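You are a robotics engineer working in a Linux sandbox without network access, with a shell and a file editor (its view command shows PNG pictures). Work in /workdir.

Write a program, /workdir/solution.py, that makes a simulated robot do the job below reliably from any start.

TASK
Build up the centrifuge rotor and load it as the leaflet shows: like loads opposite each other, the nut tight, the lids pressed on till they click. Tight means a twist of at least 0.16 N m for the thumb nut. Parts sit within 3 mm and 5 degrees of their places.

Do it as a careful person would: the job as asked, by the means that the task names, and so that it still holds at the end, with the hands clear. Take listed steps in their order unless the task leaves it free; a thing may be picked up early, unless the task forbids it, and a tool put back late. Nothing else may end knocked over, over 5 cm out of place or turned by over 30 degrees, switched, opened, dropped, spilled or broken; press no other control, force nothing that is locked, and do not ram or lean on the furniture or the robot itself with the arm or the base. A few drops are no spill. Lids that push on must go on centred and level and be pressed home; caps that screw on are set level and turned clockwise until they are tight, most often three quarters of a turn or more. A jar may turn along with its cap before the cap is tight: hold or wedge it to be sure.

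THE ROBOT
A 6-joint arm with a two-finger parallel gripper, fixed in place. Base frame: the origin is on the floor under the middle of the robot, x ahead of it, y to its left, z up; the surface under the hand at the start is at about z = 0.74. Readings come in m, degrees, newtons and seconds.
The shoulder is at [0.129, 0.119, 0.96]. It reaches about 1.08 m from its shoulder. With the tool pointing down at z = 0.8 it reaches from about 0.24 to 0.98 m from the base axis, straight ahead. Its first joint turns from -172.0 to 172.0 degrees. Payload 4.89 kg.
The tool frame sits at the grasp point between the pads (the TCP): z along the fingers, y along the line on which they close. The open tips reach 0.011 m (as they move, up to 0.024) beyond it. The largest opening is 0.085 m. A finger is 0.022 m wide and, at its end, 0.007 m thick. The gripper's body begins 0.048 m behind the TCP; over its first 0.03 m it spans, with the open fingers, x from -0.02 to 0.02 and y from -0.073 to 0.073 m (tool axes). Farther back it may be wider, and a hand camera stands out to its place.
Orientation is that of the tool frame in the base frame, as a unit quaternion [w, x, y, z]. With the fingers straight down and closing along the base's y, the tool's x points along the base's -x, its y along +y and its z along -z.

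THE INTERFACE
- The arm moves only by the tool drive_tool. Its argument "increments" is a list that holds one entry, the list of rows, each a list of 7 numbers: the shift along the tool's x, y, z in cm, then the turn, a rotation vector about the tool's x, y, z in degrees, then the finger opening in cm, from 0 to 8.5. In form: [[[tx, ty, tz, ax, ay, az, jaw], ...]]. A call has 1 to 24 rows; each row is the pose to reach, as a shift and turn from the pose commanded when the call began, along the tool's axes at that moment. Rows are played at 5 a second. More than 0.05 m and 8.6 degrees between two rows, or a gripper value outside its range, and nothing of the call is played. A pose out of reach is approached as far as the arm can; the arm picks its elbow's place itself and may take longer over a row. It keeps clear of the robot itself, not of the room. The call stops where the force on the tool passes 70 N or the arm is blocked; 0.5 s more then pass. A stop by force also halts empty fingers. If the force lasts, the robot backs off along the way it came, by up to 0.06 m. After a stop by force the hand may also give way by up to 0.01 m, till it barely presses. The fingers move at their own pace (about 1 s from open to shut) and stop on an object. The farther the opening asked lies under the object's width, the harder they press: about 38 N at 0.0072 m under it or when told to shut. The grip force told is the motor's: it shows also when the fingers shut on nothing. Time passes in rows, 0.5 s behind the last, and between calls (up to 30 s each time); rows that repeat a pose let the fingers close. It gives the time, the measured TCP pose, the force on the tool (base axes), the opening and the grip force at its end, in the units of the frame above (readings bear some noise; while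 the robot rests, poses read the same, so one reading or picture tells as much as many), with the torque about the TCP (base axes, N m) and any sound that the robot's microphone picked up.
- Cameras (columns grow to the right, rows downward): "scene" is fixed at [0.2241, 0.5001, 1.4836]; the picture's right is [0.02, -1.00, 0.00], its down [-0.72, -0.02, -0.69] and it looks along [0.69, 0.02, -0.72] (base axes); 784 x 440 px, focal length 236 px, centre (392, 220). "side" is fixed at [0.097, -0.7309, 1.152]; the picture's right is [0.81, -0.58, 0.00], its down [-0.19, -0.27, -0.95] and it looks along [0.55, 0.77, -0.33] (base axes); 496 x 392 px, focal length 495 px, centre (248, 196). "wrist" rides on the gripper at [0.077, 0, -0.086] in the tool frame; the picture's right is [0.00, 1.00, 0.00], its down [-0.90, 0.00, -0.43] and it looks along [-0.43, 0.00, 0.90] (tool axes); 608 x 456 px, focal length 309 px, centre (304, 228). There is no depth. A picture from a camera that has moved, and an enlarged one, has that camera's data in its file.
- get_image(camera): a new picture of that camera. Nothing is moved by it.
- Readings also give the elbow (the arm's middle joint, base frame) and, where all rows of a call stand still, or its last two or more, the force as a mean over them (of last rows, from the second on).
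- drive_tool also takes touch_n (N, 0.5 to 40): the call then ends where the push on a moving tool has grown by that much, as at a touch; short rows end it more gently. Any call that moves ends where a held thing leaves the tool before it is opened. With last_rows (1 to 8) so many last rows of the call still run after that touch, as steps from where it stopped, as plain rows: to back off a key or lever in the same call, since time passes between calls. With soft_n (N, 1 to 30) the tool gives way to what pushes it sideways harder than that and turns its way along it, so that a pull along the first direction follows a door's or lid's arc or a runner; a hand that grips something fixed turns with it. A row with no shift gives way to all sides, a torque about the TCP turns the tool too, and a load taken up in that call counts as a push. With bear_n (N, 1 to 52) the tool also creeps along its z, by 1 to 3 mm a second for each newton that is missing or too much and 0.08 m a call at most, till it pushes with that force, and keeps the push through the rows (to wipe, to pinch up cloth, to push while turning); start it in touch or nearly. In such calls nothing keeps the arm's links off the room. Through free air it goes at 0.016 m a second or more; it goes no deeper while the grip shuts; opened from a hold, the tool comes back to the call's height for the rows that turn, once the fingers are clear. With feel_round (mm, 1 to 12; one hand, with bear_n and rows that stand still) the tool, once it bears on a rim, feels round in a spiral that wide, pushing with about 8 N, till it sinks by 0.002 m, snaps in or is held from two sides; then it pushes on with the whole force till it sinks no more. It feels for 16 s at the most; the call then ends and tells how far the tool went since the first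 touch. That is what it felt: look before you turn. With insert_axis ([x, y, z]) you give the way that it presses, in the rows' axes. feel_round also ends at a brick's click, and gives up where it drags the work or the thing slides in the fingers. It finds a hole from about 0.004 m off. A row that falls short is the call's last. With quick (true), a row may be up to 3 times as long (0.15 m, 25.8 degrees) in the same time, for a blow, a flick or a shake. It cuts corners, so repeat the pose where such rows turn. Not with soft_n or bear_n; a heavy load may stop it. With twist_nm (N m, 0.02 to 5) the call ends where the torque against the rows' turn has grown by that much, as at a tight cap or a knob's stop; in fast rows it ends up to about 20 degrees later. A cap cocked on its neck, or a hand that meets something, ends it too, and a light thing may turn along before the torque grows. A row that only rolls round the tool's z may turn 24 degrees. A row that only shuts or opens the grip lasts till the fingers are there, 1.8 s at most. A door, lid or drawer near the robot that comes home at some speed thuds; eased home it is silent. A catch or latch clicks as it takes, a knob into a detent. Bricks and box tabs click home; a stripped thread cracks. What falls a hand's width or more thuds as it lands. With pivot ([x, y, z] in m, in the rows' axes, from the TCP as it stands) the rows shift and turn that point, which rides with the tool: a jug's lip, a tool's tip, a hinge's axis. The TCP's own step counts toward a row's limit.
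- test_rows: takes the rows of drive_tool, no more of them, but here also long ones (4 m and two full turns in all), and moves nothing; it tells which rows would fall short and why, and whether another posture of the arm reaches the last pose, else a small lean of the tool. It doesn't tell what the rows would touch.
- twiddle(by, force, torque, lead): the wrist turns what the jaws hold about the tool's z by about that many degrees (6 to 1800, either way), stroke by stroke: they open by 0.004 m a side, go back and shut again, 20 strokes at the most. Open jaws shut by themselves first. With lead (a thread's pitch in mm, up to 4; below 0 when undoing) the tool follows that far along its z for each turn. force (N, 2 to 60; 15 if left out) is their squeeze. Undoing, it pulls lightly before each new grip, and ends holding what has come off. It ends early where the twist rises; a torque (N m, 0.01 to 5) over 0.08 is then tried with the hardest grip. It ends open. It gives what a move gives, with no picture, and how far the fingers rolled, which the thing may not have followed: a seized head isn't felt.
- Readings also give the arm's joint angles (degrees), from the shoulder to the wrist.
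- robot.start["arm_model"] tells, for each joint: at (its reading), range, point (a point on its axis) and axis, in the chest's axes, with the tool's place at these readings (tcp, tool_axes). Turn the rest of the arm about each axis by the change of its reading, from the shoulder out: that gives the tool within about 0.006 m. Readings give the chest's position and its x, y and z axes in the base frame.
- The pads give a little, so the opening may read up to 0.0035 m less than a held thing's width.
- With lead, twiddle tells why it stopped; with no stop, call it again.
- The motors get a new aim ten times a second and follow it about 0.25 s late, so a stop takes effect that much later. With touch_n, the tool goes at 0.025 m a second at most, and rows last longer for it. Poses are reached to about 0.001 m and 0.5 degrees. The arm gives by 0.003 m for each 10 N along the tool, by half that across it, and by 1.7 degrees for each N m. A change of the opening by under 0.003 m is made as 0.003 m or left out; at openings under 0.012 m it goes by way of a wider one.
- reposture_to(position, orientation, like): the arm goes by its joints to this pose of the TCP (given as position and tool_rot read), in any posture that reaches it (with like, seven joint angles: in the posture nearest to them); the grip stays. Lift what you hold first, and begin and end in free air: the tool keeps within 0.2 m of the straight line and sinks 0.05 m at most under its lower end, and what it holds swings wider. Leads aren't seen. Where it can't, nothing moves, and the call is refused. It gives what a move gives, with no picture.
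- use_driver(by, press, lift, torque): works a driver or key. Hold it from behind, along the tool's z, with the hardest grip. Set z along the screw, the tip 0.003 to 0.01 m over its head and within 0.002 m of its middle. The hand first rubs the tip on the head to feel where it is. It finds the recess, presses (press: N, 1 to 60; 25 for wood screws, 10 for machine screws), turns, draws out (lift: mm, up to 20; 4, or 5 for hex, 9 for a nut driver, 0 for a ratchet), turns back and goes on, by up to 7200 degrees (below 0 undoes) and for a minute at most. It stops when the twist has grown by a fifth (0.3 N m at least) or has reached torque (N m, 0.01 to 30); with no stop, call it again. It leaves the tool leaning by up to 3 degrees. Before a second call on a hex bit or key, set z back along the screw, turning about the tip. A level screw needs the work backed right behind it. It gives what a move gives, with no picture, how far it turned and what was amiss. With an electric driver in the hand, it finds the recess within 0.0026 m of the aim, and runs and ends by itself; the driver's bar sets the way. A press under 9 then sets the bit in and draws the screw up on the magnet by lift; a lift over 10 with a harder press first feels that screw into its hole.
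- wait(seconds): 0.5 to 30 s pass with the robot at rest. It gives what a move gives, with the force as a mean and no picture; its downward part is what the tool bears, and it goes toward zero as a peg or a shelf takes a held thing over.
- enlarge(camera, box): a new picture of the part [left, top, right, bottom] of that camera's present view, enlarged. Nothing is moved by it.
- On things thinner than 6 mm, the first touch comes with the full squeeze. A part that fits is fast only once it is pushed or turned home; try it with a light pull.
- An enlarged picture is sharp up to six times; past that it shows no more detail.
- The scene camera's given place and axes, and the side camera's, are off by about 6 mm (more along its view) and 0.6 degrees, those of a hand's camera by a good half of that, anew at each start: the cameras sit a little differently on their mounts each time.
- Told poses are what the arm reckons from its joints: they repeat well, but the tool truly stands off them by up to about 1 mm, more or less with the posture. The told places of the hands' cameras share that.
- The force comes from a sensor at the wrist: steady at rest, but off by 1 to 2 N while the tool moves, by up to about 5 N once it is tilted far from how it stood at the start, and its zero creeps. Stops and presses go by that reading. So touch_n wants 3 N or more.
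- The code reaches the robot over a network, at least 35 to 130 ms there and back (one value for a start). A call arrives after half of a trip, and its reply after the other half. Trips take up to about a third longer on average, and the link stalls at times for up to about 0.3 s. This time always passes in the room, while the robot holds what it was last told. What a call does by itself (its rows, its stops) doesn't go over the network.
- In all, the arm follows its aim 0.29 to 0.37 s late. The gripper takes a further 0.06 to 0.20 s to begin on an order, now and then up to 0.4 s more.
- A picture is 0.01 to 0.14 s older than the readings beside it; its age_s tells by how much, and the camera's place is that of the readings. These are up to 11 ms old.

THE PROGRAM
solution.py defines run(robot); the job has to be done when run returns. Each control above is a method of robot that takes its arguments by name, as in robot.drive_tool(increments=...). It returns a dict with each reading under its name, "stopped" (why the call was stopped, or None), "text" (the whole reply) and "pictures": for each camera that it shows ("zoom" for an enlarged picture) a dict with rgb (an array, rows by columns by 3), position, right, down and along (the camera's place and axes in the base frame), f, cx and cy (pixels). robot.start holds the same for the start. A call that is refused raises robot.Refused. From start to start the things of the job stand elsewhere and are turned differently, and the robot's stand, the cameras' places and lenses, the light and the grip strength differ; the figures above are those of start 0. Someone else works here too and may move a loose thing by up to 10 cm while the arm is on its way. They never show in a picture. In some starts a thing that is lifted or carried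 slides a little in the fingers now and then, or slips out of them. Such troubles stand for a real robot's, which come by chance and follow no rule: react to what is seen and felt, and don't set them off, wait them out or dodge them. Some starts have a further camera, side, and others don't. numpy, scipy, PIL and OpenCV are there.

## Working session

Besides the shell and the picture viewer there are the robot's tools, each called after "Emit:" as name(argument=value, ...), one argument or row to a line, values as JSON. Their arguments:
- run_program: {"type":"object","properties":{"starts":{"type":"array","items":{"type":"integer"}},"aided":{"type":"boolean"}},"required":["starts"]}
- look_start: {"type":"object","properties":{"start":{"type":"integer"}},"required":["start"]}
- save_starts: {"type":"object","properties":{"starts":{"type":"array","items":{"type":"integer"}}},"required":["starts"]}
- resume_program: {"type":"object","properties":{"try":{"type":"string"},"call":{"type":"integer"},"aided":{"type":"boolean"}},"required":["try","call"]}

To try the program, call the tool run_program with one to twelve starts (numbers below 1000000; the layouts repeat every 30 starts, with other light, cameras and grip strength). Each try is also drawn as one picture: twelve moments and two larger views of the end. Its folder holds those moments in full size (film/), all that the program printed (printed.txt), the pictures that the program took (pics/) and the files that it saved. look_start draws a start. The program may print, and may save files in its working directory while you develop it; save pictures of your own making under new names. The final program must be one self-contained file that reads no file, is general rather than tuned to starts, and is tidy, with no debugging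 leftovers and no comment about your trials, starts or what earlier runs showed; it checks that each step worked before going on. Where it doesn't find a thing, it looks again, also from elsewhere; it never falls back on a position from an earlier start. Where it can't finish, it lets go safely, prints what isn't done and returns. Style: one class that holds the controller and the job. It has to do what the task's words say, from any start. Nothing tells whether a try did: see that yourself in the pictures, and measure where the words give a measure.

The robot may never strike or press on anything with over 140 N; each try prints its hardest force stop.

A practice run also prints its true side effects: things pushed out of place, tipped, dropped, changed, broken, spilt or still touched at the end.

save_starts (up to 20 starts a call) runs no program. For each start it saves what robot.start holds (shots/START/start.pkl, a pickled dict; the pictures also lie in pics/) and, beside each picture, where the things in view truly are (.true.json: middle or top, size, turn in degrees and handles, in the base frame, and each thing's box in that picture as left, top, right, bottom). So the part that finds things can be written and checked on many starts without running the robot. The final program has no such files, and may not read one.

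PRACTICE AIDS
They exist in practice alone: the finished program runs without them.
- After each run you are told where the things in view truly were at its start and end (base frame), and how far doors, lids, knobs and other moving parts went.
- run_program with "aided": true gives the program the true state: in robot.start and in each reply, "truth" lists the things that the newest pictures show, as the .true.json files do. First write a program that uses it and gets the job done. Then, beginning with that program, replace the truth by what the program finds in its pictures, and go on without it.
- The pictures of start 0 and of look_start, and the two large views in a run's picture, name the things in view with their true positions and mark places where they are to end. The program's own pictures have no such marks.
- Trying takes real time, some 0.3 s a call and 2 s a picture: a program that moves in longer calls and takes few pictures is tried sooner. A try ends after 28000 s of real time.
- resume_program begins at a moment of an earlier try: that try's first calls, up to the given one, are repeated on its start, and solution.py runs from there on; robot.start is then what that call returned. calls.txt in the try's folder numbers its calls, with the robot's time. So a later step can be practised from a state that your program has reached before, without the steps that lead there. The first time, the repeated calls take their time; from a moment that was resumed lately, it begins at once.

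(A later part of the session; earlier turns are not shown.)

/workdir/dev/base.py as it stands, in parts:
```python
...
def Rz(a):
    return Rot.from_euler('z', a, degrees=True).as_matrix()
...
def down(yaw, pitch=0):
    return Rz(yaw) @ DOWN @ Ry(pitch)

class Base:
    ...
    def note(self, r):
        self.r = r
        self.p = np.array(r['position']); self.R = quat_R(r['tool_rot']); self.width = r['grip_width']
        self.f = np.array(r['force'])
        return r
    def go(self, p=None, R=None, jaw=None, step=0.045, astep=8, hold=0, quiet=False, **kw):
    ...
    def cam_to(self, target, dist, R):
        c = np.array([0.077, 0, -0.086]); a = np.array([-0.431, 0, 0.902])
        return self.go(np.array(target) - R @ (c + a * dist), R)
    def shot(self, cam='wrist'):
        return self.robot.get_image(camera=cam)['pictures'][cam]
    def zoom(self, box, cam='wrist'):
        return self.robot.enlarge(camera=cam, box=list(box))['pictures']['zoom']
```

View /workdir/tmp/m.png

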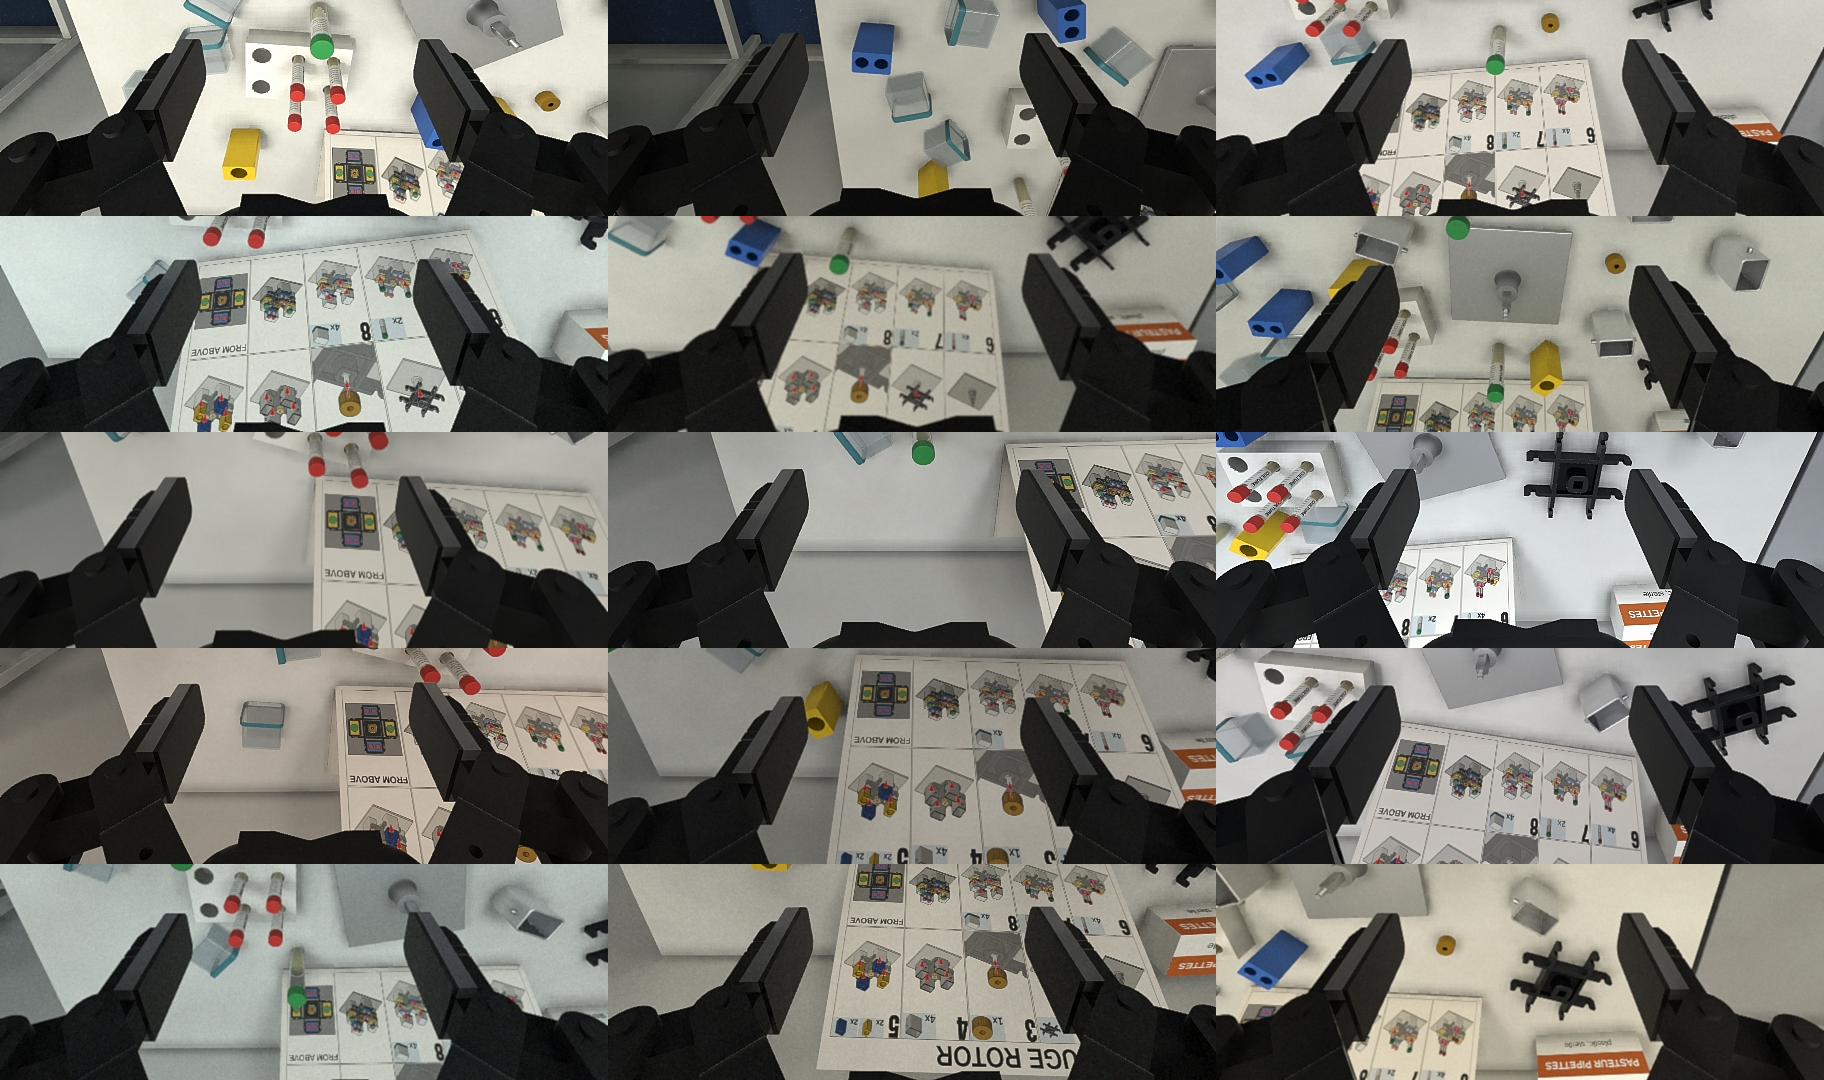

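```bash
cd /workdir; cat >> dev/base.py <<'EOF'
    def keep(self, name, pic):
        pickle.dump(dict(pic=pic, p=self.p, R=self.R, w=self.width, j=self.r['joint angles']), open(f'{name}.pkl', 'wb'))
    def settle(self):
        return self.note(self.robot.wait(seconds=0.6))
    def snap(self, name, target=None, size=None):
        self.settle()
        if target is None:
            self.keep(name, self.shot()); return
        c = self.p + self.R @ np.array([0.077, 0, -0.0877])
        v = self.R.T @ (np.array(target) - c)
        z = v @ [-0.431, 0, 0.902]; u = 304 + 308.7 * v[1] / z; w = 228 + 308.7 * (v @ [-0.902, 0, -0.431]) / z
        h = max(38, 308.7 * size / z / 2); hw = h * 4 / 3
        u = np.clip(u, hw, 608 - hw); w = np.clip(w, h, 456 - h)
        self.keep(name, self.zoom([int(u - hw), int(w - h), int(u - hw) + 4 * int(h * 2 / 3), int(w - h) + 3 * int(h * 2 / 3)]))
EOF
cat > dev/e2.py <<'EOF'
def run(robot):
    b = Base(robot)
    T = [0.72, 0.1, 0.78]
    k = 0
    for yaw, pitch, d, T in [(0, 0, .4, [.72,.1,.78]), (0, -25, .35, [.85,.1,.82]), (40, -20, .35, [.85,.1,.82]), (-40, -20, .35, [.85,.1,.82]), (-90, 10, .42, [.75,.1,.8]), (-150, 20, .45, [.72,.1,.8]),
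                             (-60, 25, .45, [.72,.1,.8]), (0, 25, .45, [.72,.1,.8]), (90, 10, .42, [.75,.1,.8]), (150, 20, .45, [.72,.1,.8]), (60, 0, .35, [.7,.0,.8]), (0, -10, .3, [.7,-.05,.8])]:
        b.cam_to(T, d, down(yaw, pitch)); b.snap(f'cal{k:02d}'); k += 1
    def views(name, T, size, vs):
        for i, (yaw, pitch, d) in enumerate(vs):
            b.go([b.p[0], b.p[1], max(b.p[2], 0.95)], quiet=True)
            R = down(yaw, pitch)
            p = np.array(T) - R @ (np.array([0.077, 0, -0.086]) + np.array([-0.431, 0, 0.902]) * d)
            b.go([p[0], p[1], max(p[2], 0.95)], R, quiet=True)
            b.go(p, R)
            b.snap(f'{name}{i}', T, size)
    views('stand', [0.588, 0.177, 0.795], 0.11, [(29, 25, .24), (29, -25, .25), (-61, -25, .25), (74, -25, .25)])
    views('rotor', [0.604, 0.607, 0.76], 0.19, [(41, 25, .25), (41, -25, .26), (86, -25, .26), (131, -25, .26)])
    views('bucket', [0.564, 0.382, 0.78], 0.11, [(-3, 25, .23), (-3, -20, .25), (87, -20, .25), (42, -10, .25)])
    views('nut', [0.745, 0.335, 0.75], 0.06, [(0, 25, .24), (0, -10, .26), (60, -10, .26)])
    views('yellow', [0.777, 0.236, 0.79], 0.10, [(-21, 25, .24), (-21, -10, .26), (69, -10, .26)])
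    views('blue', [0.452, -0.057, 0.79], 0.10, [(38, 25, .24), (38, -10, .26), (-52, -10, .26)])
    views('lid', [0.445, -0.205, 0.76], 0.11, [(0, 25, .24), (0, -20, .26), (-90, -15, .28), (90, -15, .28), (45, -15, .28)])
    views('bottle', [0.469, -0.32, 0.79], 0.12, [(0, 25, .25), (0, -25, .26)])
    views('tube', [0.68, -0.06, 0.80], 0.14, [(0, 25, .26), (0, -20, .28), (80, -20, .28)])
EOF
cat dev/base.py dev/e2.py > solution.py
```

```text
(no output)
```

Emit:
run_program(
  starts=[0],
)

```text
start 0: the program ran to its end; ended at 226 s after 191 calls; force stops 0; side effects: none; picture: runs/004_start0/film.png
truly, at the start (base frame, m): rotor stand middle [0.588, 0.177, 0.787], turned 29.0 degrees; centrifuge rotor middle [0.604, 0.607, 0.758], turned 131.0 degrees; rotor bucket middle [0.421, 0.241, 0.773], turned -91.0 degrees; tube adapter middle [0.762, 0.128, 0.776], turned -11.0 degrees; culture tube middle [0.655, -0.031, 0.795], turned -95.0 degrees; culture tube middle [0.651, -0.081, 0.795], turned -95.0 degrees; rotor bucket middle [0.564, 0.382, 0.773], turned -93.0 degrees; tube adapter middle [0.452, -0.057, 0.776], turned 128.0 degrees; culture tube middle [0.707, -0.035, 0.795], turned -95.0 degrees; culture tube middle [0.703, -0.085, 0.795], turned -95.0 degrees; rotor bucket middle [0.783, 0.442, 0.773], turned -52.0 degrees; tube adapter middle [0.777, 0.236, 0.776], turned -21.0 degrees; specimen bottle middle [0.469, -0.32, 0.79], turned -103.0 degrees; rotor bucket middle [0.439, 0.58, 0.773], turned -103.0 degrees; tube adapter middle [0.845, -0.176, 0.776], turned 89.0 degrees; specimen bottle middle [0.586, -0.052, 0.79], turned -108.0 degrees
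truly, at the end (base frame, m): rotor stand middle [0.588, 0.177, 0.787], turned 29.0 degrees; centrifuge rotor middle [0.604, 0.607, 0.758], turned 131.0 degrees; rotor bucket middle [0.421, 0.241, 0.773], turned -91.0 degrees; tube adapter middle [0.762, 0.128, 0.776], turned -11.0 degrees; culture tube middle [0.655, -0.031, 0.795], turned -95.0 degrees; culture tube middle [0.651, -0.081, 0.795], turned -95.0 degrees; rotor bucket middle [0.564, 0.382, 0.773], turned -93.0 degrees; tube adapter middle [0.452, -0.057, 0.776], turned 128.0 degrees; culture tube middle [0.707, -0.035, 0.795], turned -95.0 degrees; culture tube middle [0.703, -0.085, 0.795], turned -95.0 degrees; rotor bucket middle [0.783, 0.442, 0.773], turned -52.0 degrees; tube adapter middle [0.777, 0.236, 0.776], turned -21.0 degrees; specimen bottle middle [0.469, -0.32, 0.79], turned -103.0 degrees; rotor bucket middle [0.439, 0.58, 0.773], turned -103.0 degrees; tube adapter middle [0.845, -0.176, 0.776], turned 89.0 degrees; specimen bottle middle [0.586, -0.052, 0.79], turned -108.0 degrees
5 0.2576 0.9303] f [ 0.1  0.2 -0.4] tq [0.0, -0.01, 0.01] w 0.0851 None t 143.6 j [12.4, 30.3, 0.0, 85.9, 124.7, 95.7, 33.0]
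go [0.7554 0.1797 0.9302] -> [0.7549 0.1797 0.9301] f [-0.7  0.3  0. ] tq [-0.04, -0.11, -0.01] w 0.0851 None t 149.8 j [0.6, 31.8, 0.0, 82.0, 117.3, 80.8, -67.9]
go [ 0.4766 -0.0378  0.9194] -> [ 0.4763 -0.0381  0.9193] f [ 1.4  0.2 -0.1] tq [-0.05, 0.17, 0.01] w 0.0851 None t 155.1 j [-12.6, 7.5, 0.0, 115.7, 106.8, 109.3, -47.8]
go [ 0.4045 -0.0941  0.9302] -> [ 0.4042 -0.0934  0.931 ] f [-0.8  0.4  0.2] tq [-0.04, -0.12, -0.02] w 0.0851 None t 159.8 j [-44.7, -18.3, 0.0, 138.2, 120.9, 80.1, -82.7]
go [ 0.4149 -0.0095  0.9302] -> [ 0.415  -0.0099  0.9301] f [ 0.5  0.1 -0.4] tq [-0.01, 0.05, 0.01] w 0.0851 None t 165.9 j [-20.0, -17.4, 0.0, 140.1, 131.2, 95.1, 31.4]
go [ 0.4762 -0.205   0.8894] -> [ 0.4755 -0.2049  0.8898] f [0.1 0.3 0.7] tq [-0.09, -0.03, 0.06] w 0.0851 None t 171.5 j [-35.5, 17.0, 0.0, 107.5, 103.7, 104.3, -33.1]
go [ 0.3613 -0.205   0.8876] -> [ 0.3612 -0.2045  0.8873] f [ 0.   0.7 -0.6] tq [-0.05, -0.04, -0.04] w 0.0851 None t 176.8 j [-69.8, -16.4, 0.0, 148.9, 139.3, 71.2, -68.9]
go [ 0.445  -0.1197  0.9096] -> [ 0.4447 -0.1196  0.9097] f [ 1.1 -0.2 -0.1] tq [0.05, 0.13, 0.0] w 0.0851 None t 183.2 j [-28.7, -4.6, 0.0, 134.6, 137.1, 102.9, 60.2]
go [ 0.445  -0.2903  0.9096] -> [ 0.4448 -0.2903  0.9096] f [-1.6  0.5  0.8] tq [-0.11, -0.22, -0.06] w 0.0851 None t 191.5 j [-57.5, 10.6, 0.0, 112.2, 109.8, 81.8, -148.4]
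go [ 0.3847 -0.2653  0.9096] -> [ 0.3847 -0.2651  0.9096] f [-1.5  0.3  0.2] tq [-0.02, -0.21, -0.05] w 0.0851 None t 196.4 j [-66.4, -2.5, 0.0, 128.5, 119.9, 76.3, -112.2]
go [ 0.5001 -0.32    0.9294] -> [ 0.5002 -0.3198  0.9302] f [0.3 0.5 0.5] tq [-0.11, 0.0, 0.07] w 0.0851 None t 201.8 j [-42.8, 23.2, 0.0, 92.4, 96.6, 106.6, -40.2]
go [ 0.3745 -0.32    0.9098] -> [ 0.3745 -0.3202  0.9095] f [-0.4  0.5 -0.8] tq [-0.02, -0.12, -0.02] w 0.0851 None t 206.9 j [-76.9, -3.8, 0.0, 136.5, 138.9, 65.7, -75.4]
go [ 0.711  -0.06    0.9494] -> [ 0.7109 -0.0595  0.9487] f [0.2 0.2 0.2] tq [-0.08, 0.01, 0.05] w 0.0851 None t 214.3 j [-14.6, 39.2, 0.0, 62.6, 77.6, 96.4, -13.4]
go [ 0.582  -0.06    0.9416] -> [ 0.5825 -0.0606  0.9422] f [ 0.2  0.3 -0.4] tq [0.0, -0.02, -0.01] w 0.0851 None t 219.3 j [-25.6, 3.1, 0.0, 125.7, 146.9, 81.2, -24.3]
go [ 0.663  -0.1565  0.9416] -> [ 0.663  -0.1563  0.9415] f [-2.1  1.   0.6] tq [-0.18, -0.27, -0.12] w 0.0851 None t 225.0 j [-34.3, 23.2, 0.0, 92.1, 106.7, 71.6, -115.7]
```

```bash
cd /workdir; ls runs/004_start0 | head -60 | tr '\n' ' '; cat > dev/pm.py <<'EOF'
import sys,pickle,numpy as np,cv2
def pm(files,out,cols,scale=1.0,gamma=1.0,flip=True):
    ims=[]
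    for f in files:
        im=pickle.load(open(f,'rb'))['pic']['rgb']
        im=(255*(im/255.)**gamma).astype(np.uint8)
        if flip: im=im[::-1,::-1]
        im=cv2.resize(im,(int(608*scale),int(456*scale)),interpolation=cv2.INTER_AREA if scale<1 else cv2.INTER_CUBIC)
        cv2.putText(im,f.split('/')[-1][:-4],(4,14),0,.5,(255,0,255),1)
        ims.append(im)
    while len(ims)%cols: ims.append(ims[0]*0)
    cv2.imwrite(out,np.vstack([np.hstack(ims[i:i+cols]) for i in range(0,len(ims),cols)])[...,::-1])
if __name__=='__main__':
    pm(sys.argv[4:],'tmp/m.png',int(sys.argv[1]),float(sys.argv[2]),float(sys.argv[3]))
EOF
R=runs/004_start0; python3 dev/pm.py 3 1 0.7 $R/stand?.pkl $R/rotor?.pkl $R/nut1.pkl; cp tmp/m.png tmp/m1.png; python3 dev/pm.py 3 1 1 $R/bucket?.pkl $R/lid?.pkl
```

```text
blue0.pkl blue1.pkl blue2.pkl bottle0.pkl bottle1.pkl bucket0.pkl bucket1.pkl bucket2.pkl bucket3.pkl cal00.pkl cal01.pkl cal02.pkl cal03.pkl cal04.pkl cal05.pkl cal06.pkl cal07.pkl cal08.pkl cal09.pkl cal10.pkl cal11.pkl calls.txt film film.png lid0.pkl lid1.pkl lid2.pkl lid3.pkl lid4.pkl nut0.pkl nut1.pkl nut2.pkl pics printed.txt rotor0.pkl rotor1.pkl rotor2.pkl rotor3.pkl solution.py stand0.pkl stand1.pkl stand2.pkl stand3.pkl tube0.pkl tube1.pkl tube2.pkl yellow0.pkl yellow1.pkl yellow2.pkl 
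```

View /workdir/tmp/m1.png

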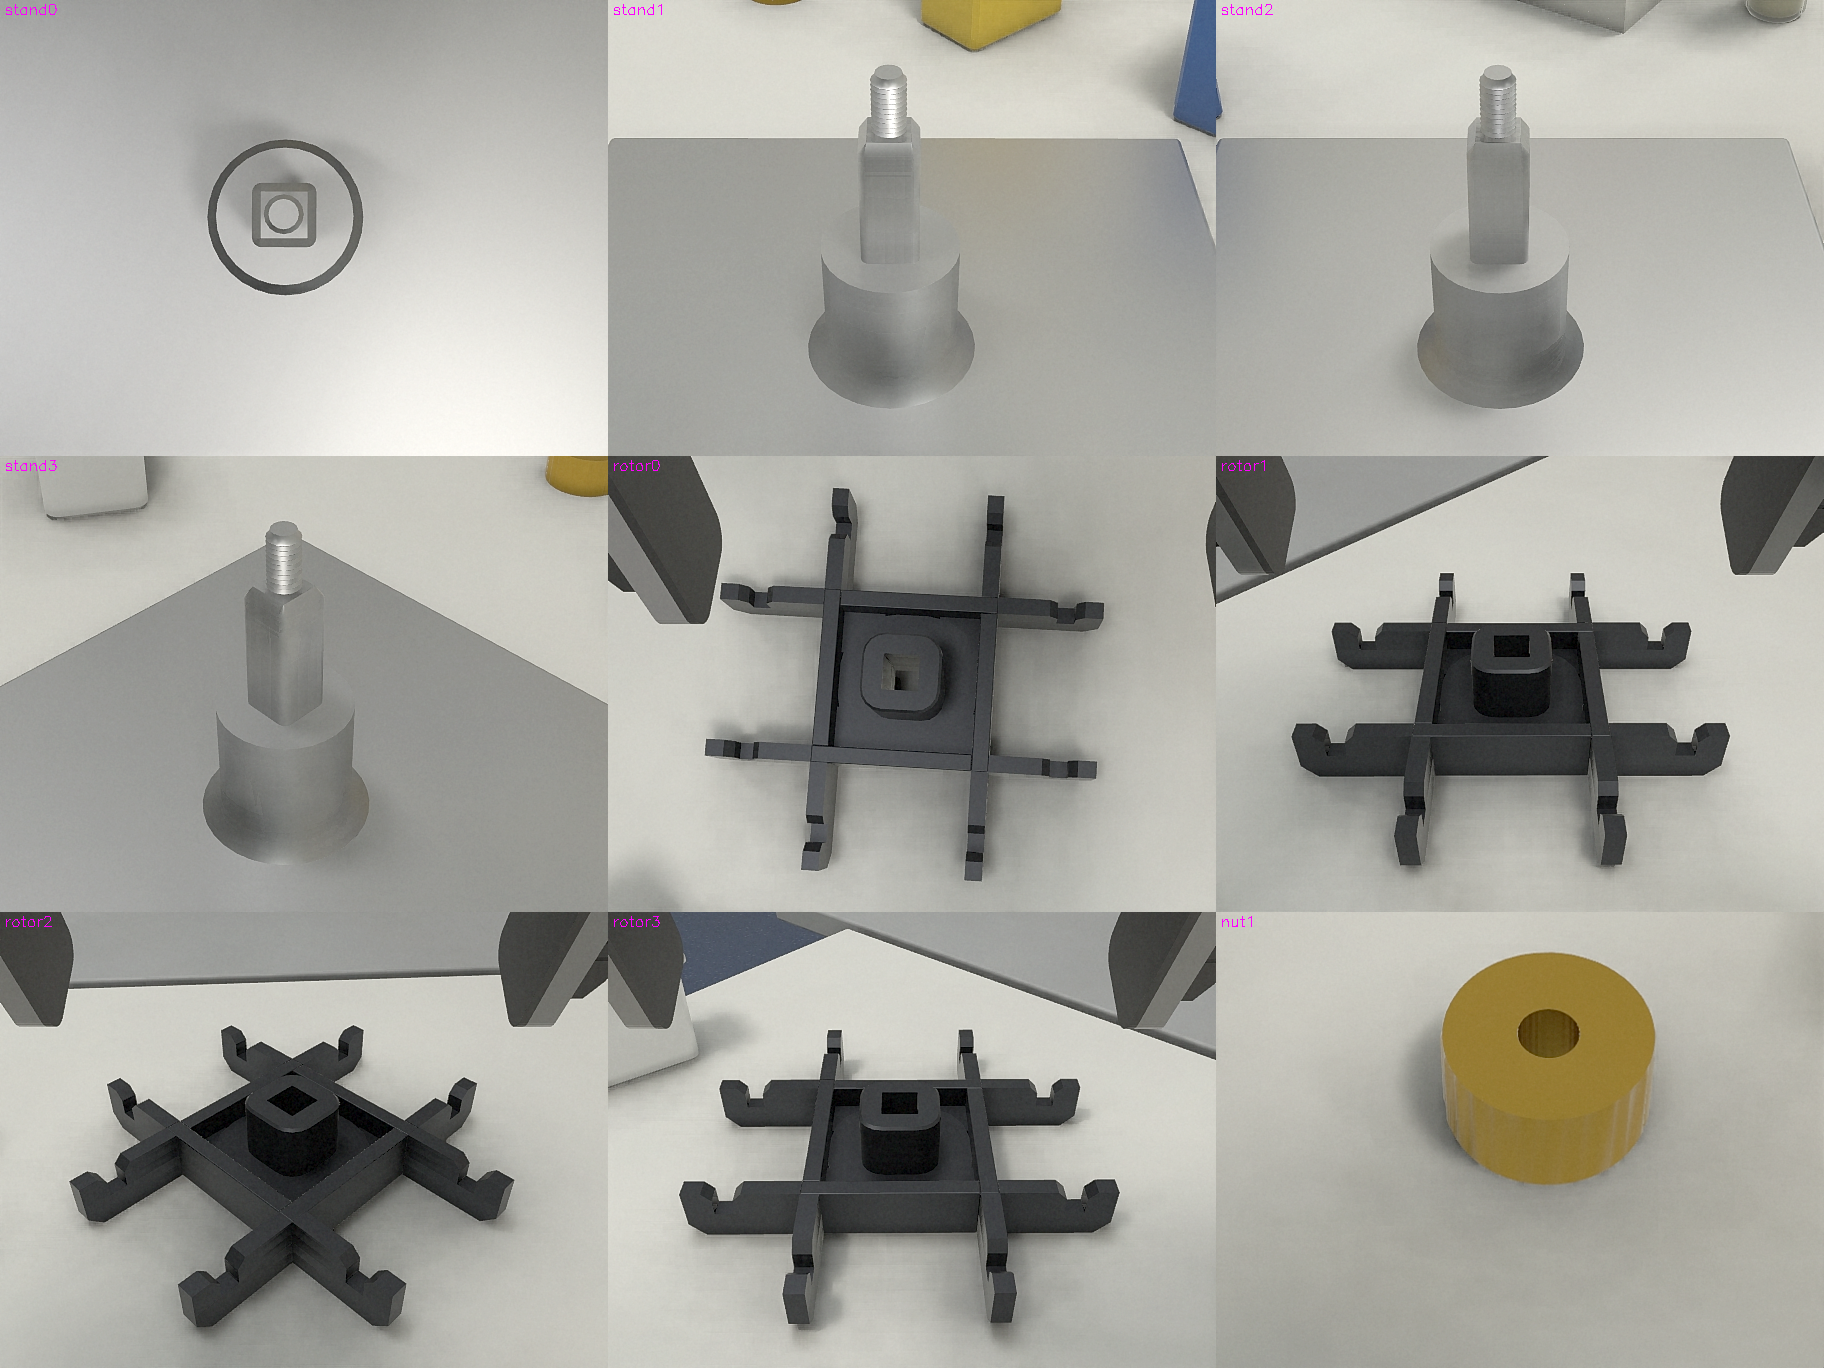

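View /workdir/tmp/m.png

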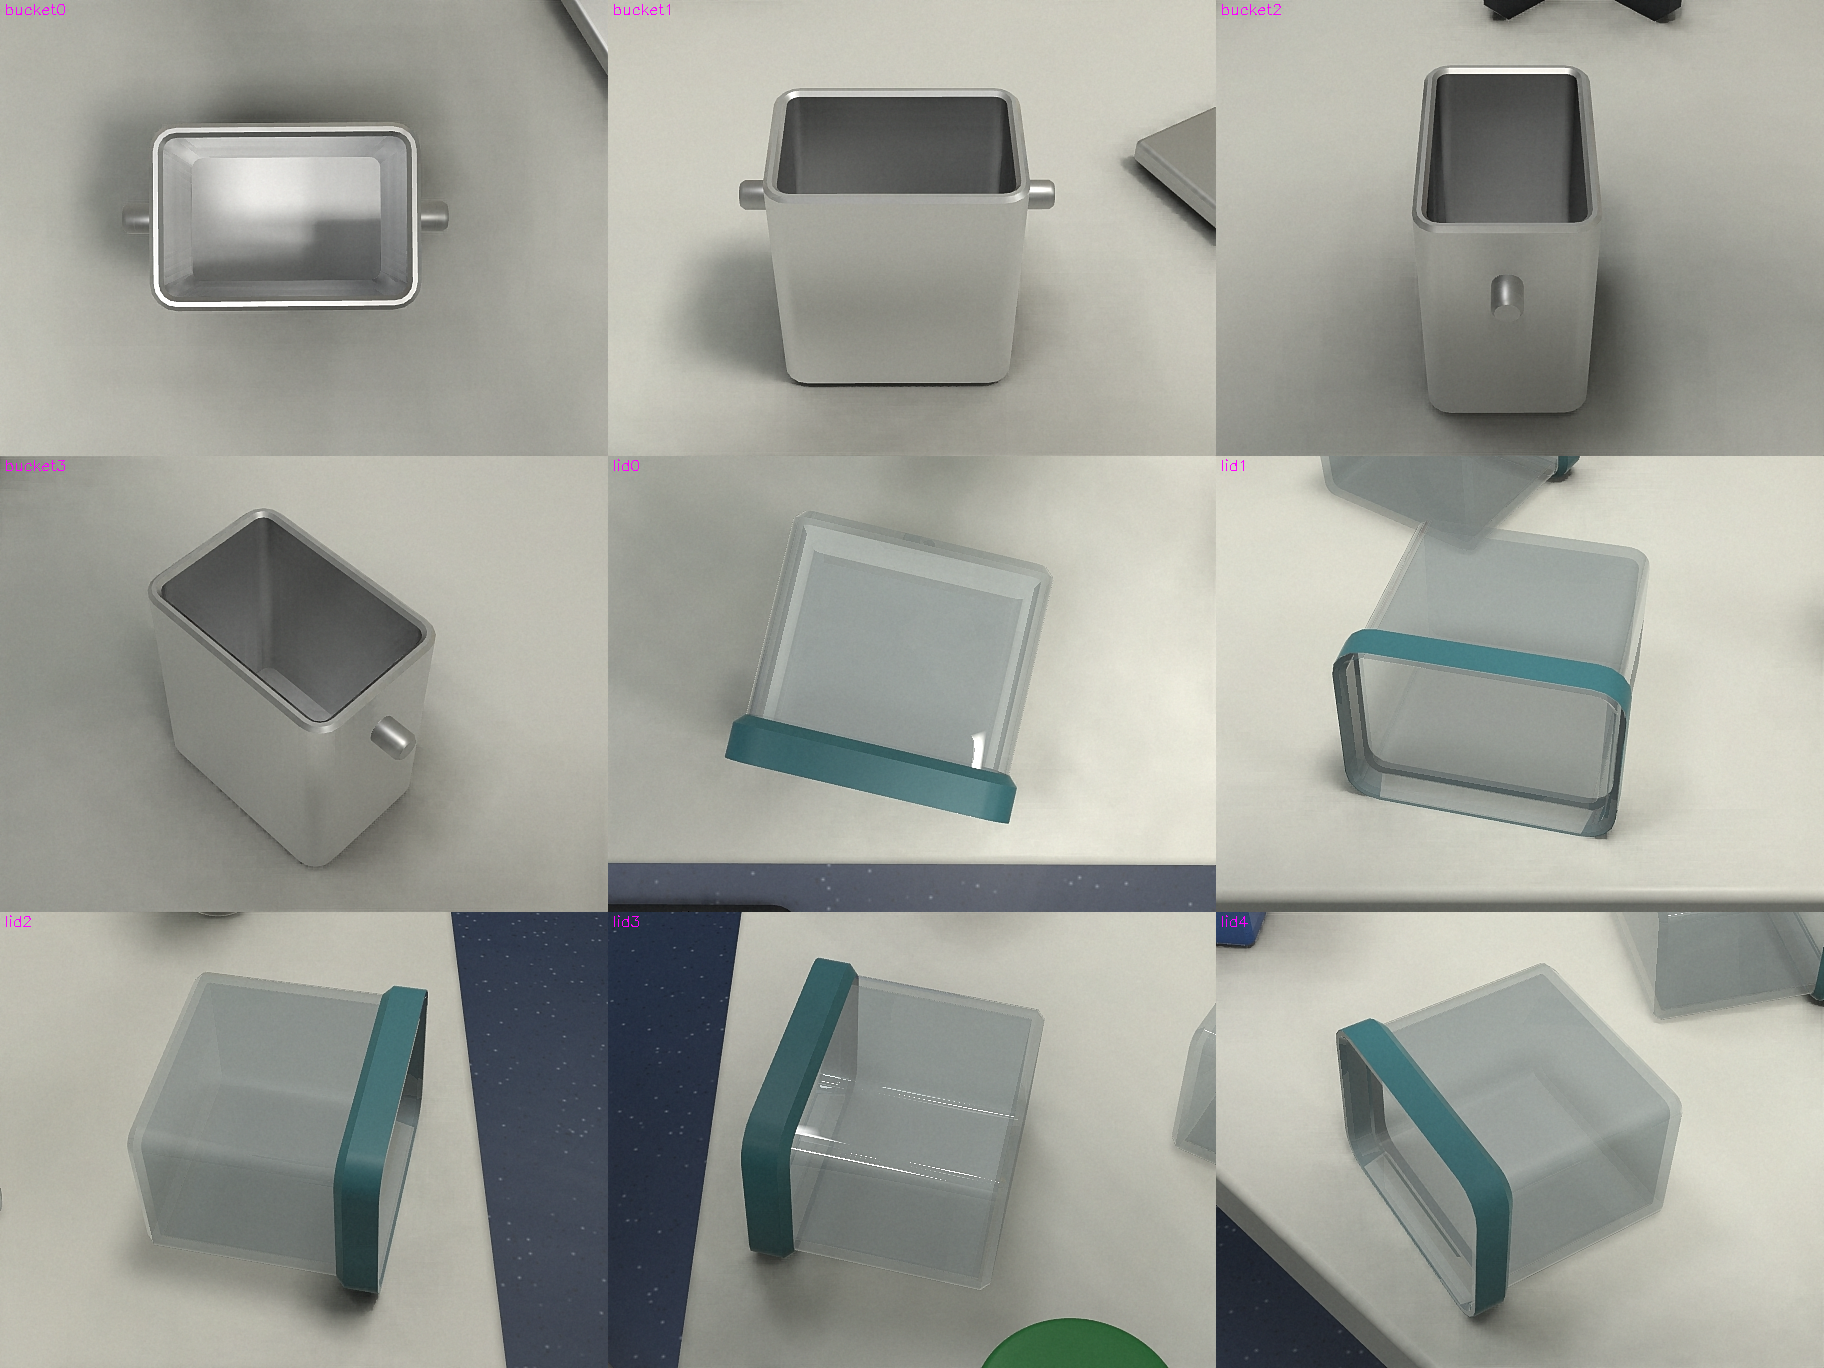

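```bash
cd /workdir; R=runs/004_start0; python3 dev/pm.py 4 0.7 1 $R/yellow?.pkl $R/blue?.pkl $R/bottle?.pkl $R/tube?.pkl $R/nut0.pkl
cat > dev/cal0.py <<'EOF'
import pickle,glob,numpy as np,cv2,sys
from scipy.spatial.transform import Rotation as Rot
from scipy.optimize import least_squares
sys.path.insert(0,'dev')
fs=sorted(glob.glob('runs/004_start0/cal*.pkl'))
D=[pickle.load(open(f,'rb')) for f in fs]
for d in D:
    w=d['pic'];R=d['R']
    C=np.c_[w['right'],w['down'],w['along']]
    print((1000*R.T@(w['position']-d['p'])).round(2), Rot.from_matrix(R.T@C).as_rotvec(degrees=True).round(2), w['age_s'],w['f'],w['cx'],w['cy'],d['j'])
EOF
python3 dev/cal0.py
```

```text
[ 77.4  -0.6 -87.6] [-20.   -20.03  88.32] 0.112 308.7 304.0 228.0 [-3.5, 10.0, 0.0, 92.0, 102.1, 90.0, -3.5]
[ 76.86  -0.85 -87.73] [-20.11 -20.05  88.26] 0.087 308.7 304.0 228.0 [-3.9, 12.0, 0.0, 108.9, 145.9, 88.2, -3.5]
[ 76.59   0.28 -87.51] [-19.86 -19.96  88.33] 0.089 308.7 304.0 228.0 [-17.0, 18.9, 0.0, 92.5, 122.6, 73.5, -55.6]
[ 76.5   -1.13 -87.48] [-20.08 -20.02  88.37] 0.112 308.7 304.0 228.0 [10.4, 25.1, 0.0, 84.3, 122.7, 105.3, 48.6]
[ 76.78  -0.73 -87.51] [-19.99 -20.04  88.35] 0.102 308.7 304.0 228.0 [-2.0, 27.1, 0.0, 61.8, 88.7, 80.1, 88.0]
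[ 7.667e+01  1.000e-02 -8.760e+01] [-20.03 -19.87  88.32] 0.091 308.7 304.0 228.0 [-7.3, 12.3, 0.0, 82.8, 111.0, 78.3, 144.2]
[ 77.28  -0.68 -87.56] [-20.03 -19.97  88.39] 0.102 308.7 304.0 228.0 [-11.8, 33.2, 0.0, 46.2, 62.0, 71.4, 45.3]
[ 78.06  -0.45 -87.3 ] [-19.82 -20.05  88.33] 0.108 308.7 304.0 228.0 [-3.8, 56.3, 0.0, 2.2, 33.8, 88.2, 3.7]
[ 77.54   0.63 -87.11] [-19.97 -20.    88.38] 0.09 308.7 304.0 228.0 [-3.6, 26.7, 0.0, 62.6, 89.9, 100.1, -93.9]
[ 76.64   0.92 -87.59] [-19.94 -19.86  88.32] 0.112 308.7 304.0 228.0 [0.6, 14.2, 0.0, 80.9, 112.6, 99.9, -150.9]
[ 77.35   0.38 -87.6 ] [-19.91 -19.98  88.37] 0.083 308.7 304.0 228.0 [-18.8, 15.2, 0.0, 89.2, 104.4, 90.0, -78.8]
[ 77.12  -0.59 -87.94] [-19.97 -20.04  88.33] 0.106 308.7 304.0 228.0 [-20.4, 7.6, 0.0, 110.6, 127.5, 86.8, -20.4]
```

View /workdir/tmp/m.png

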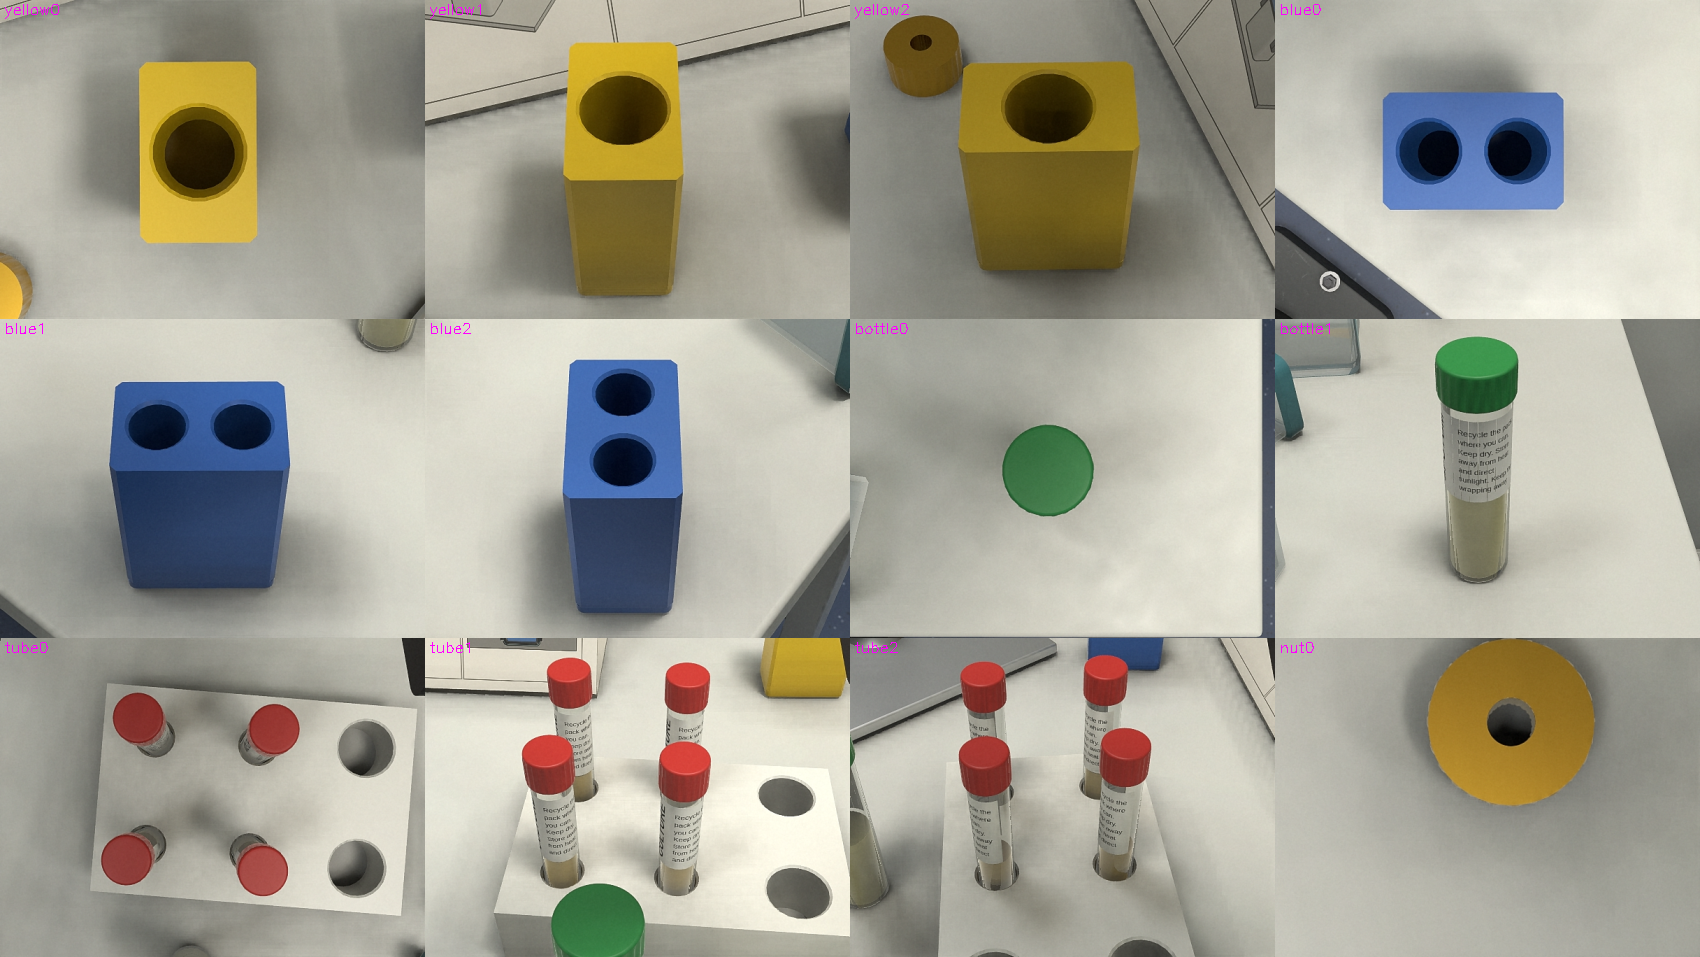

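```bash
cd /workdir; cat > dev/cal1.py <<'EOF'
import pickle,glob,numpy as np,cv2,sys,itertools
from scipy.spatial.transform import Rotation as Rot
from scipy.optimize import least_squares
fs=sorted(glob.glob(sys.argv[1]+'/cal*.pkl'))
D=[pickle.load(open(f,'rb')) for f in fs]
sift=cv2.SIFT_create(contrastThreshold=0.02, enable_precise_upscale=True)
F=[]
for d in D:
    g=cv2.cvtColor(d['pic']['rgb'],cv2.COLOR_RGB2GRAY)
    m=np.full(g.shape,255,np.uint8); m[270:,:215]=0; m[270:,400:]=0; m[420:]=0
    k,de=sift.detectAndCompute(g,m); F.append((np.array([x.pt for x in k])+0.5,de))
def orth(M):
    u,s,v=np.linalg.svd(M); return u@v
Ct=np.array([orth(np.c_[d['pic']['right'],d['pic']['down'],d['pic']['along']]) for d in D]); Pt=np.array([d['pic']['position'] for d in D])
R=np.array([d['R'] for d in D]); P=np.array([d['p'] for d in D])
C0=orth(np.mean(np.einsum('nji,njk->nik',R,Ct),0)); print(C0, np.degrees(np.arcsin(C0[0,2])))
I=[];J=[];A=[];B=[]
for i,j in itertools.combinations(range(len(D)),2):
    for m,n in cv2.BFMatcher().knnMatch(F[i][1],F[j][1],k=2):
        if m.distance<0.7*n.distance: I.append(i);J.append(j);A.append(F[i][0][m.queryIdx]);B.append(F[j][0][m.trainIdx])
I,J,A,B=map(np.array,(I,J,A,B)); print(len(I))
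def poses(x,mode):
    dR=Rot.from_rotvec(x[3:6]*1e-3).as_matrix()
    if mode=='cam': Rt=Ct@C0.T; p=Pt+Rt@(x[:3]*1e-3)
    if mode=='tool': Rt=R; p=P+Rt@(np.array([.077,0,-.0876])+x[:3]*1e-3)
    if mode=='mix': Rt=Ct@C0.T; p=P+Rt@(np.array([.077,0,-.0876])+x[:3]*1e-3)
    C=Rt@C0@dR
    if len(x)>10:
        e=x[10:].reshape(-1,6)*1e-3; p=p+e[:,:3]; C=Rot.from_rotvec(e[:,3:]).as_matrix()@C
    return p,C
def res(x,mode,pri):
    p,C=poses(x,mode)
    def ray(U,K):
        n=(U-[304+x[8],228+x[9]])/(308.7+x[6]); n=n*(1+x[7]*0.01*(n**2).sum(1,keepdims=True))
        return np.einsum('nij,nj->ni',C[K],np.c_[n,np.ones(len(n))])
    a,b=ray(A,I),ray(B,J); t=p[J]-p[I]
    na=np.einsum('nji,nj->ni',C[I],np.cross(t,b)); nb=np.einsum('nji,nj->ni',C[J],np.cross(t,a))
    e=(np.cross(t,a)*b).sum(1)/np.sqrt((na[:,:2]**2).sum(1)+(nb[:,:2]**2).sum(1))*308.7
    return np.r_[e,x[6:10]*pri,x[10:]*0.5]
for mode in ['cam','tool','mix']:
  for pri in [100,0.01]:
    s=least_squares(res,np.zeros(10),args=(mode,pri),loss='cauchy',f_scale=1.0)
    s=least_squares(res,s.x,args=(mode,pri),loss='cauchy',f_scale=.3)
    print(mode,pri,s.x.round(2),np.median(abs(s.fun)).round(3))
s=least_squares(res,np.r_[s.x,np.zeros(6*len(D))],args=('cam',0.01),loss='cauchy',f_scale=.3)
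print(s.x[:10].round(2),np.median(abs(s.fun)).round(3)); print(s.x[10:].reshape(-1,6).round(2)); print(np.bincount(np.r_[I,J]))
EOF
python3 dev/cal1.py runs/004_start0
```

```text
[[ 6.53089832e-04 -9.02701900e-01 -4.30266026e-01]
 [ 9.99999745e-01  7.14180979e-04  1.95161557e-05]
 [ 2.89670541e-04 -4.30265929e-01  9.02702136e-01]] -25.4844440099093
2775
cam 100 [ 1.33 -1.78 -3.62  3.13 -3.74  0.54  0.   -0.   -0.    0.  ] 0.299
cam 0.01 [ 1.61 -1.85 -4.49  2.64 -3.87  0.54  0.62 -0.16 -0.1   0.29] 0.298
tool 100 [ 1.65 -1.87 -1.49  2.61 -3.09  2.68 -0.    0.    0.   -0.  ] 0.36
tool 0.01 [ 1.02 -1.85  0.01  3.46 -2.92  2.79 -1.37  0.03  0.09 -0.41] 0.354
mix 100 [ 1.46 -1.99 -1.86  2.49 -3.08 -0.04  0.    0.    0.    0.  ] 0.302
mix 0.01 [ 1.33 -2.01 -1.84  1.74 -2.49  0.25  0.1   0.16  0.21  0.38] 0.302
[ 3.02 -1.96 -6.7   0.6  -3.19  1.87  4.35 -1.11  0.04  0.57] 0.256
[[ 0.17 -0.08  0.37 -0.08 -0.17 -0.08]
 [-0.25 -0.85 -0.45 -0.02  0.19  2.41]
 [-0.54  0.06  0.03 -0.08  0.23  0.55]
 [ 0.15 -0.09 -1.11 -3.07  0.06 -0.09]
 [ 0.04 -0.2  -0.39 -0.14  0.19  0.28]
 [-0.02 -0.03  0.38  0.29 -0.06 -0.41]
 [-0.21  0.15  0.51  0.25  0.    0.01]
 [ 0.11  0.3  -0.02  0.02 -0.16  0.26]
 [-0.2   0.09 -0.22 -0.11  0.06 -0.13]
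 [ 0.24  0.12  0.24 -0.11  0.02 -0.47]
 [-0.01  1.48  0.08  0.36 -0.29 -1.65]
 [ 0.34 -1.6  -0.14  8.39 -0.07  2.38]]
[398 547 471 504 544 624 526 490 405 636 206 199]
```

```bash
cd /workdir; ls -l --time-style=full-iso runs/004_start0/solution.py runs/004_start0/film.png runs/004_start0/cal00.pkl solution.py; cat > dev/rect.py <<'EOF'
import pickle,glob,numpy as np,cv2,sys
from scipy.spatial.transform import Rotation as Rot
sys.path.insert(0,'dev')
from base import Rz
a=np.radians(25.5)
C0=np.array([[0,-np.cos(a),-np.sin(a)],[1,0,0],[0,-np.sin(a),np.cos(a)]])
def orth(M):
    u,s,v=np.linalg.svd(M); return u@v
HE=[np.array([.077+.00146,-.00199,-.0876-.00186]),C0@Rot.from_rotvec([.00249,-.00308,0]).as_matrix()]
def cam(f):
    d=pickle.load(open(f,'rb')); w=d['pic']
    Rt=orth(np.c_[w['right'],w['down'],w['along']])@C0.T
    return w,d['p']+Rt@HE[0],Rt@HE[1]
def rect(f,o,ex,ey,xr,yr,ppm=8,gamma=1,step=5):
    w,p,C=cam(f)
    X,Y=np.meshgrid(np.arange(xr[0],xr[1],1/ppm),np.arange(yr[1],yr[0],-1/ppm))
    P=(np.array(o)+X[...,None]*1e-3*ex+Y[...,None]*1e-3*ey-p)@C
    u=w['f']*P[...,0]/P[...,2]+w['cx']-.5; v=w['f']*P[...,1]/P[...,2]+w['cy']-.5
    im=cv2.remap((255*(w['rgb']/255)**gamma).astype(np.uint8),u.astype('f4'),v.astype('f4'),cv2.INTER_CUBIC)
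    ov=im.copy()
    for x in range(int(np.ceil(xr[0]/step))*step,xr[1],step):
        c=int((x-xr[0])*ppm); cv2.line(ov,(c,0),(c,9999),(255,0,0),1)
        if x%(2*step)==0: cv2.putText(im,str(x),(c+1,12),0,.4,(255,255,0),1); cv2.putText(ov,str(x),(c+1,12),0,.4,(255,255,0),1)
    for y in range(int(np.ceil(yr[0]/step))*step,yr[1],step):
        c=int((yr[1]-y)*ppm); cv2.line(ov,(0,c),(9999,c),(255,0,0),1)
        if y%(2*step)==0: cv2.putText(im,str(y),(1,c-2),0,.4,(255,255,0),1); cv2.putText(ov,str(y),(1,c-2),0,.4,(255,255,0),1)
    return cv2.addWeighted(im,.75,ov,.25,0)
def sheet(rows,out='tmp/m.png'):
    R=[]
    for r in rows:
        h=max(i.shape[0] for i in r); R.append(np.hstack([np.pad(i,((0,h-i.shape[0]),(0,4),(0,0))) for i in r]))
    w=max(i.shape[1] for i in R)
    cv2.imwrite(out,np.vstack([np.pad(i,((0,4),(0,w-i.shape[1]),(0,0))) for i in R])[...,::-1])
if __name__=='__main__':
    O=[]
    for f in sorted(glob.glob('runs/004_start0/*.pkl')):
        d=pickle.load(open(f,'rb')); w=d['pic']
        Rt=orth(np.c_[w['right'],w['down'],w['along']])@C0.T
        O.append(np.r_[Rt.ravel(),w['position']-d['p']])
    O=np.array(O); A=np.concatenate([O[:,:9].reshape(-1,3,3),np.tile(np.eye(3),(len(O),1,1))],2).reshape(-1,6)
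    x=np.linalg.lstsq(A,O[:,9:].ravel(),rcond=None)[0]; print(x*1e3,((A@x-O[:,9:].ravel()).reshape(-1,3).std(0)*1e3))
    D='runs/004_start0/'; Z=np.array([0,0,1.])
    R=Rz(29); o=np.array([.588,.177,.74]); a=rect(D+'stand1.pkl',o,-R[:,1],Z,(-30,30),(-15,105),6)
    b=rect(D+'stand0.pkl',o+Z*.075,-R[:,1],R[:,0],(-25,25),(-25,25),10)
    R=Rz(41); o=np.array([.604,.607,.74]); c=rect(D+'rotor1.pkl',o-R[:,0]*.037,-R[:,1],Z,(-90,90),(-5,30),9,.6)
    d=rect(D+'rotor0.pkl',o+Z*.036,-R[:,1],R[:,0],(-40,40),(-40,40),8,.6)
    sheet([[a,b,d],[c]])
EOF
python3 dev/rect.py
```

```text
-rw-r--r-- 1 agent agent  832524 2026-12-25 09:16:20.753343766 +0000 runs/004_start0/cal00.pkl
-rw-r--r-- 1 agent agent 1277688 1970-01-01 00:00:00.000000000 +0000 runs/004_start0/film.png
-rw-r--r-- 1 agent agent    4945 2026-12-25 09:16:16.059641867 +0000 runs/004_start0/solution.py
-rw-r--r-- 1 agent agent    4945 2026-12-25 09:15:50.575936299 +0000 solution.py
[ 7.67816503e+01 -8.28301471e-04 -8.62259310e+01 -6.19477971e-01
 -5.16127530e-01  1.29173981e+00] [0.15965082 0.15915204 0.18972639]
```

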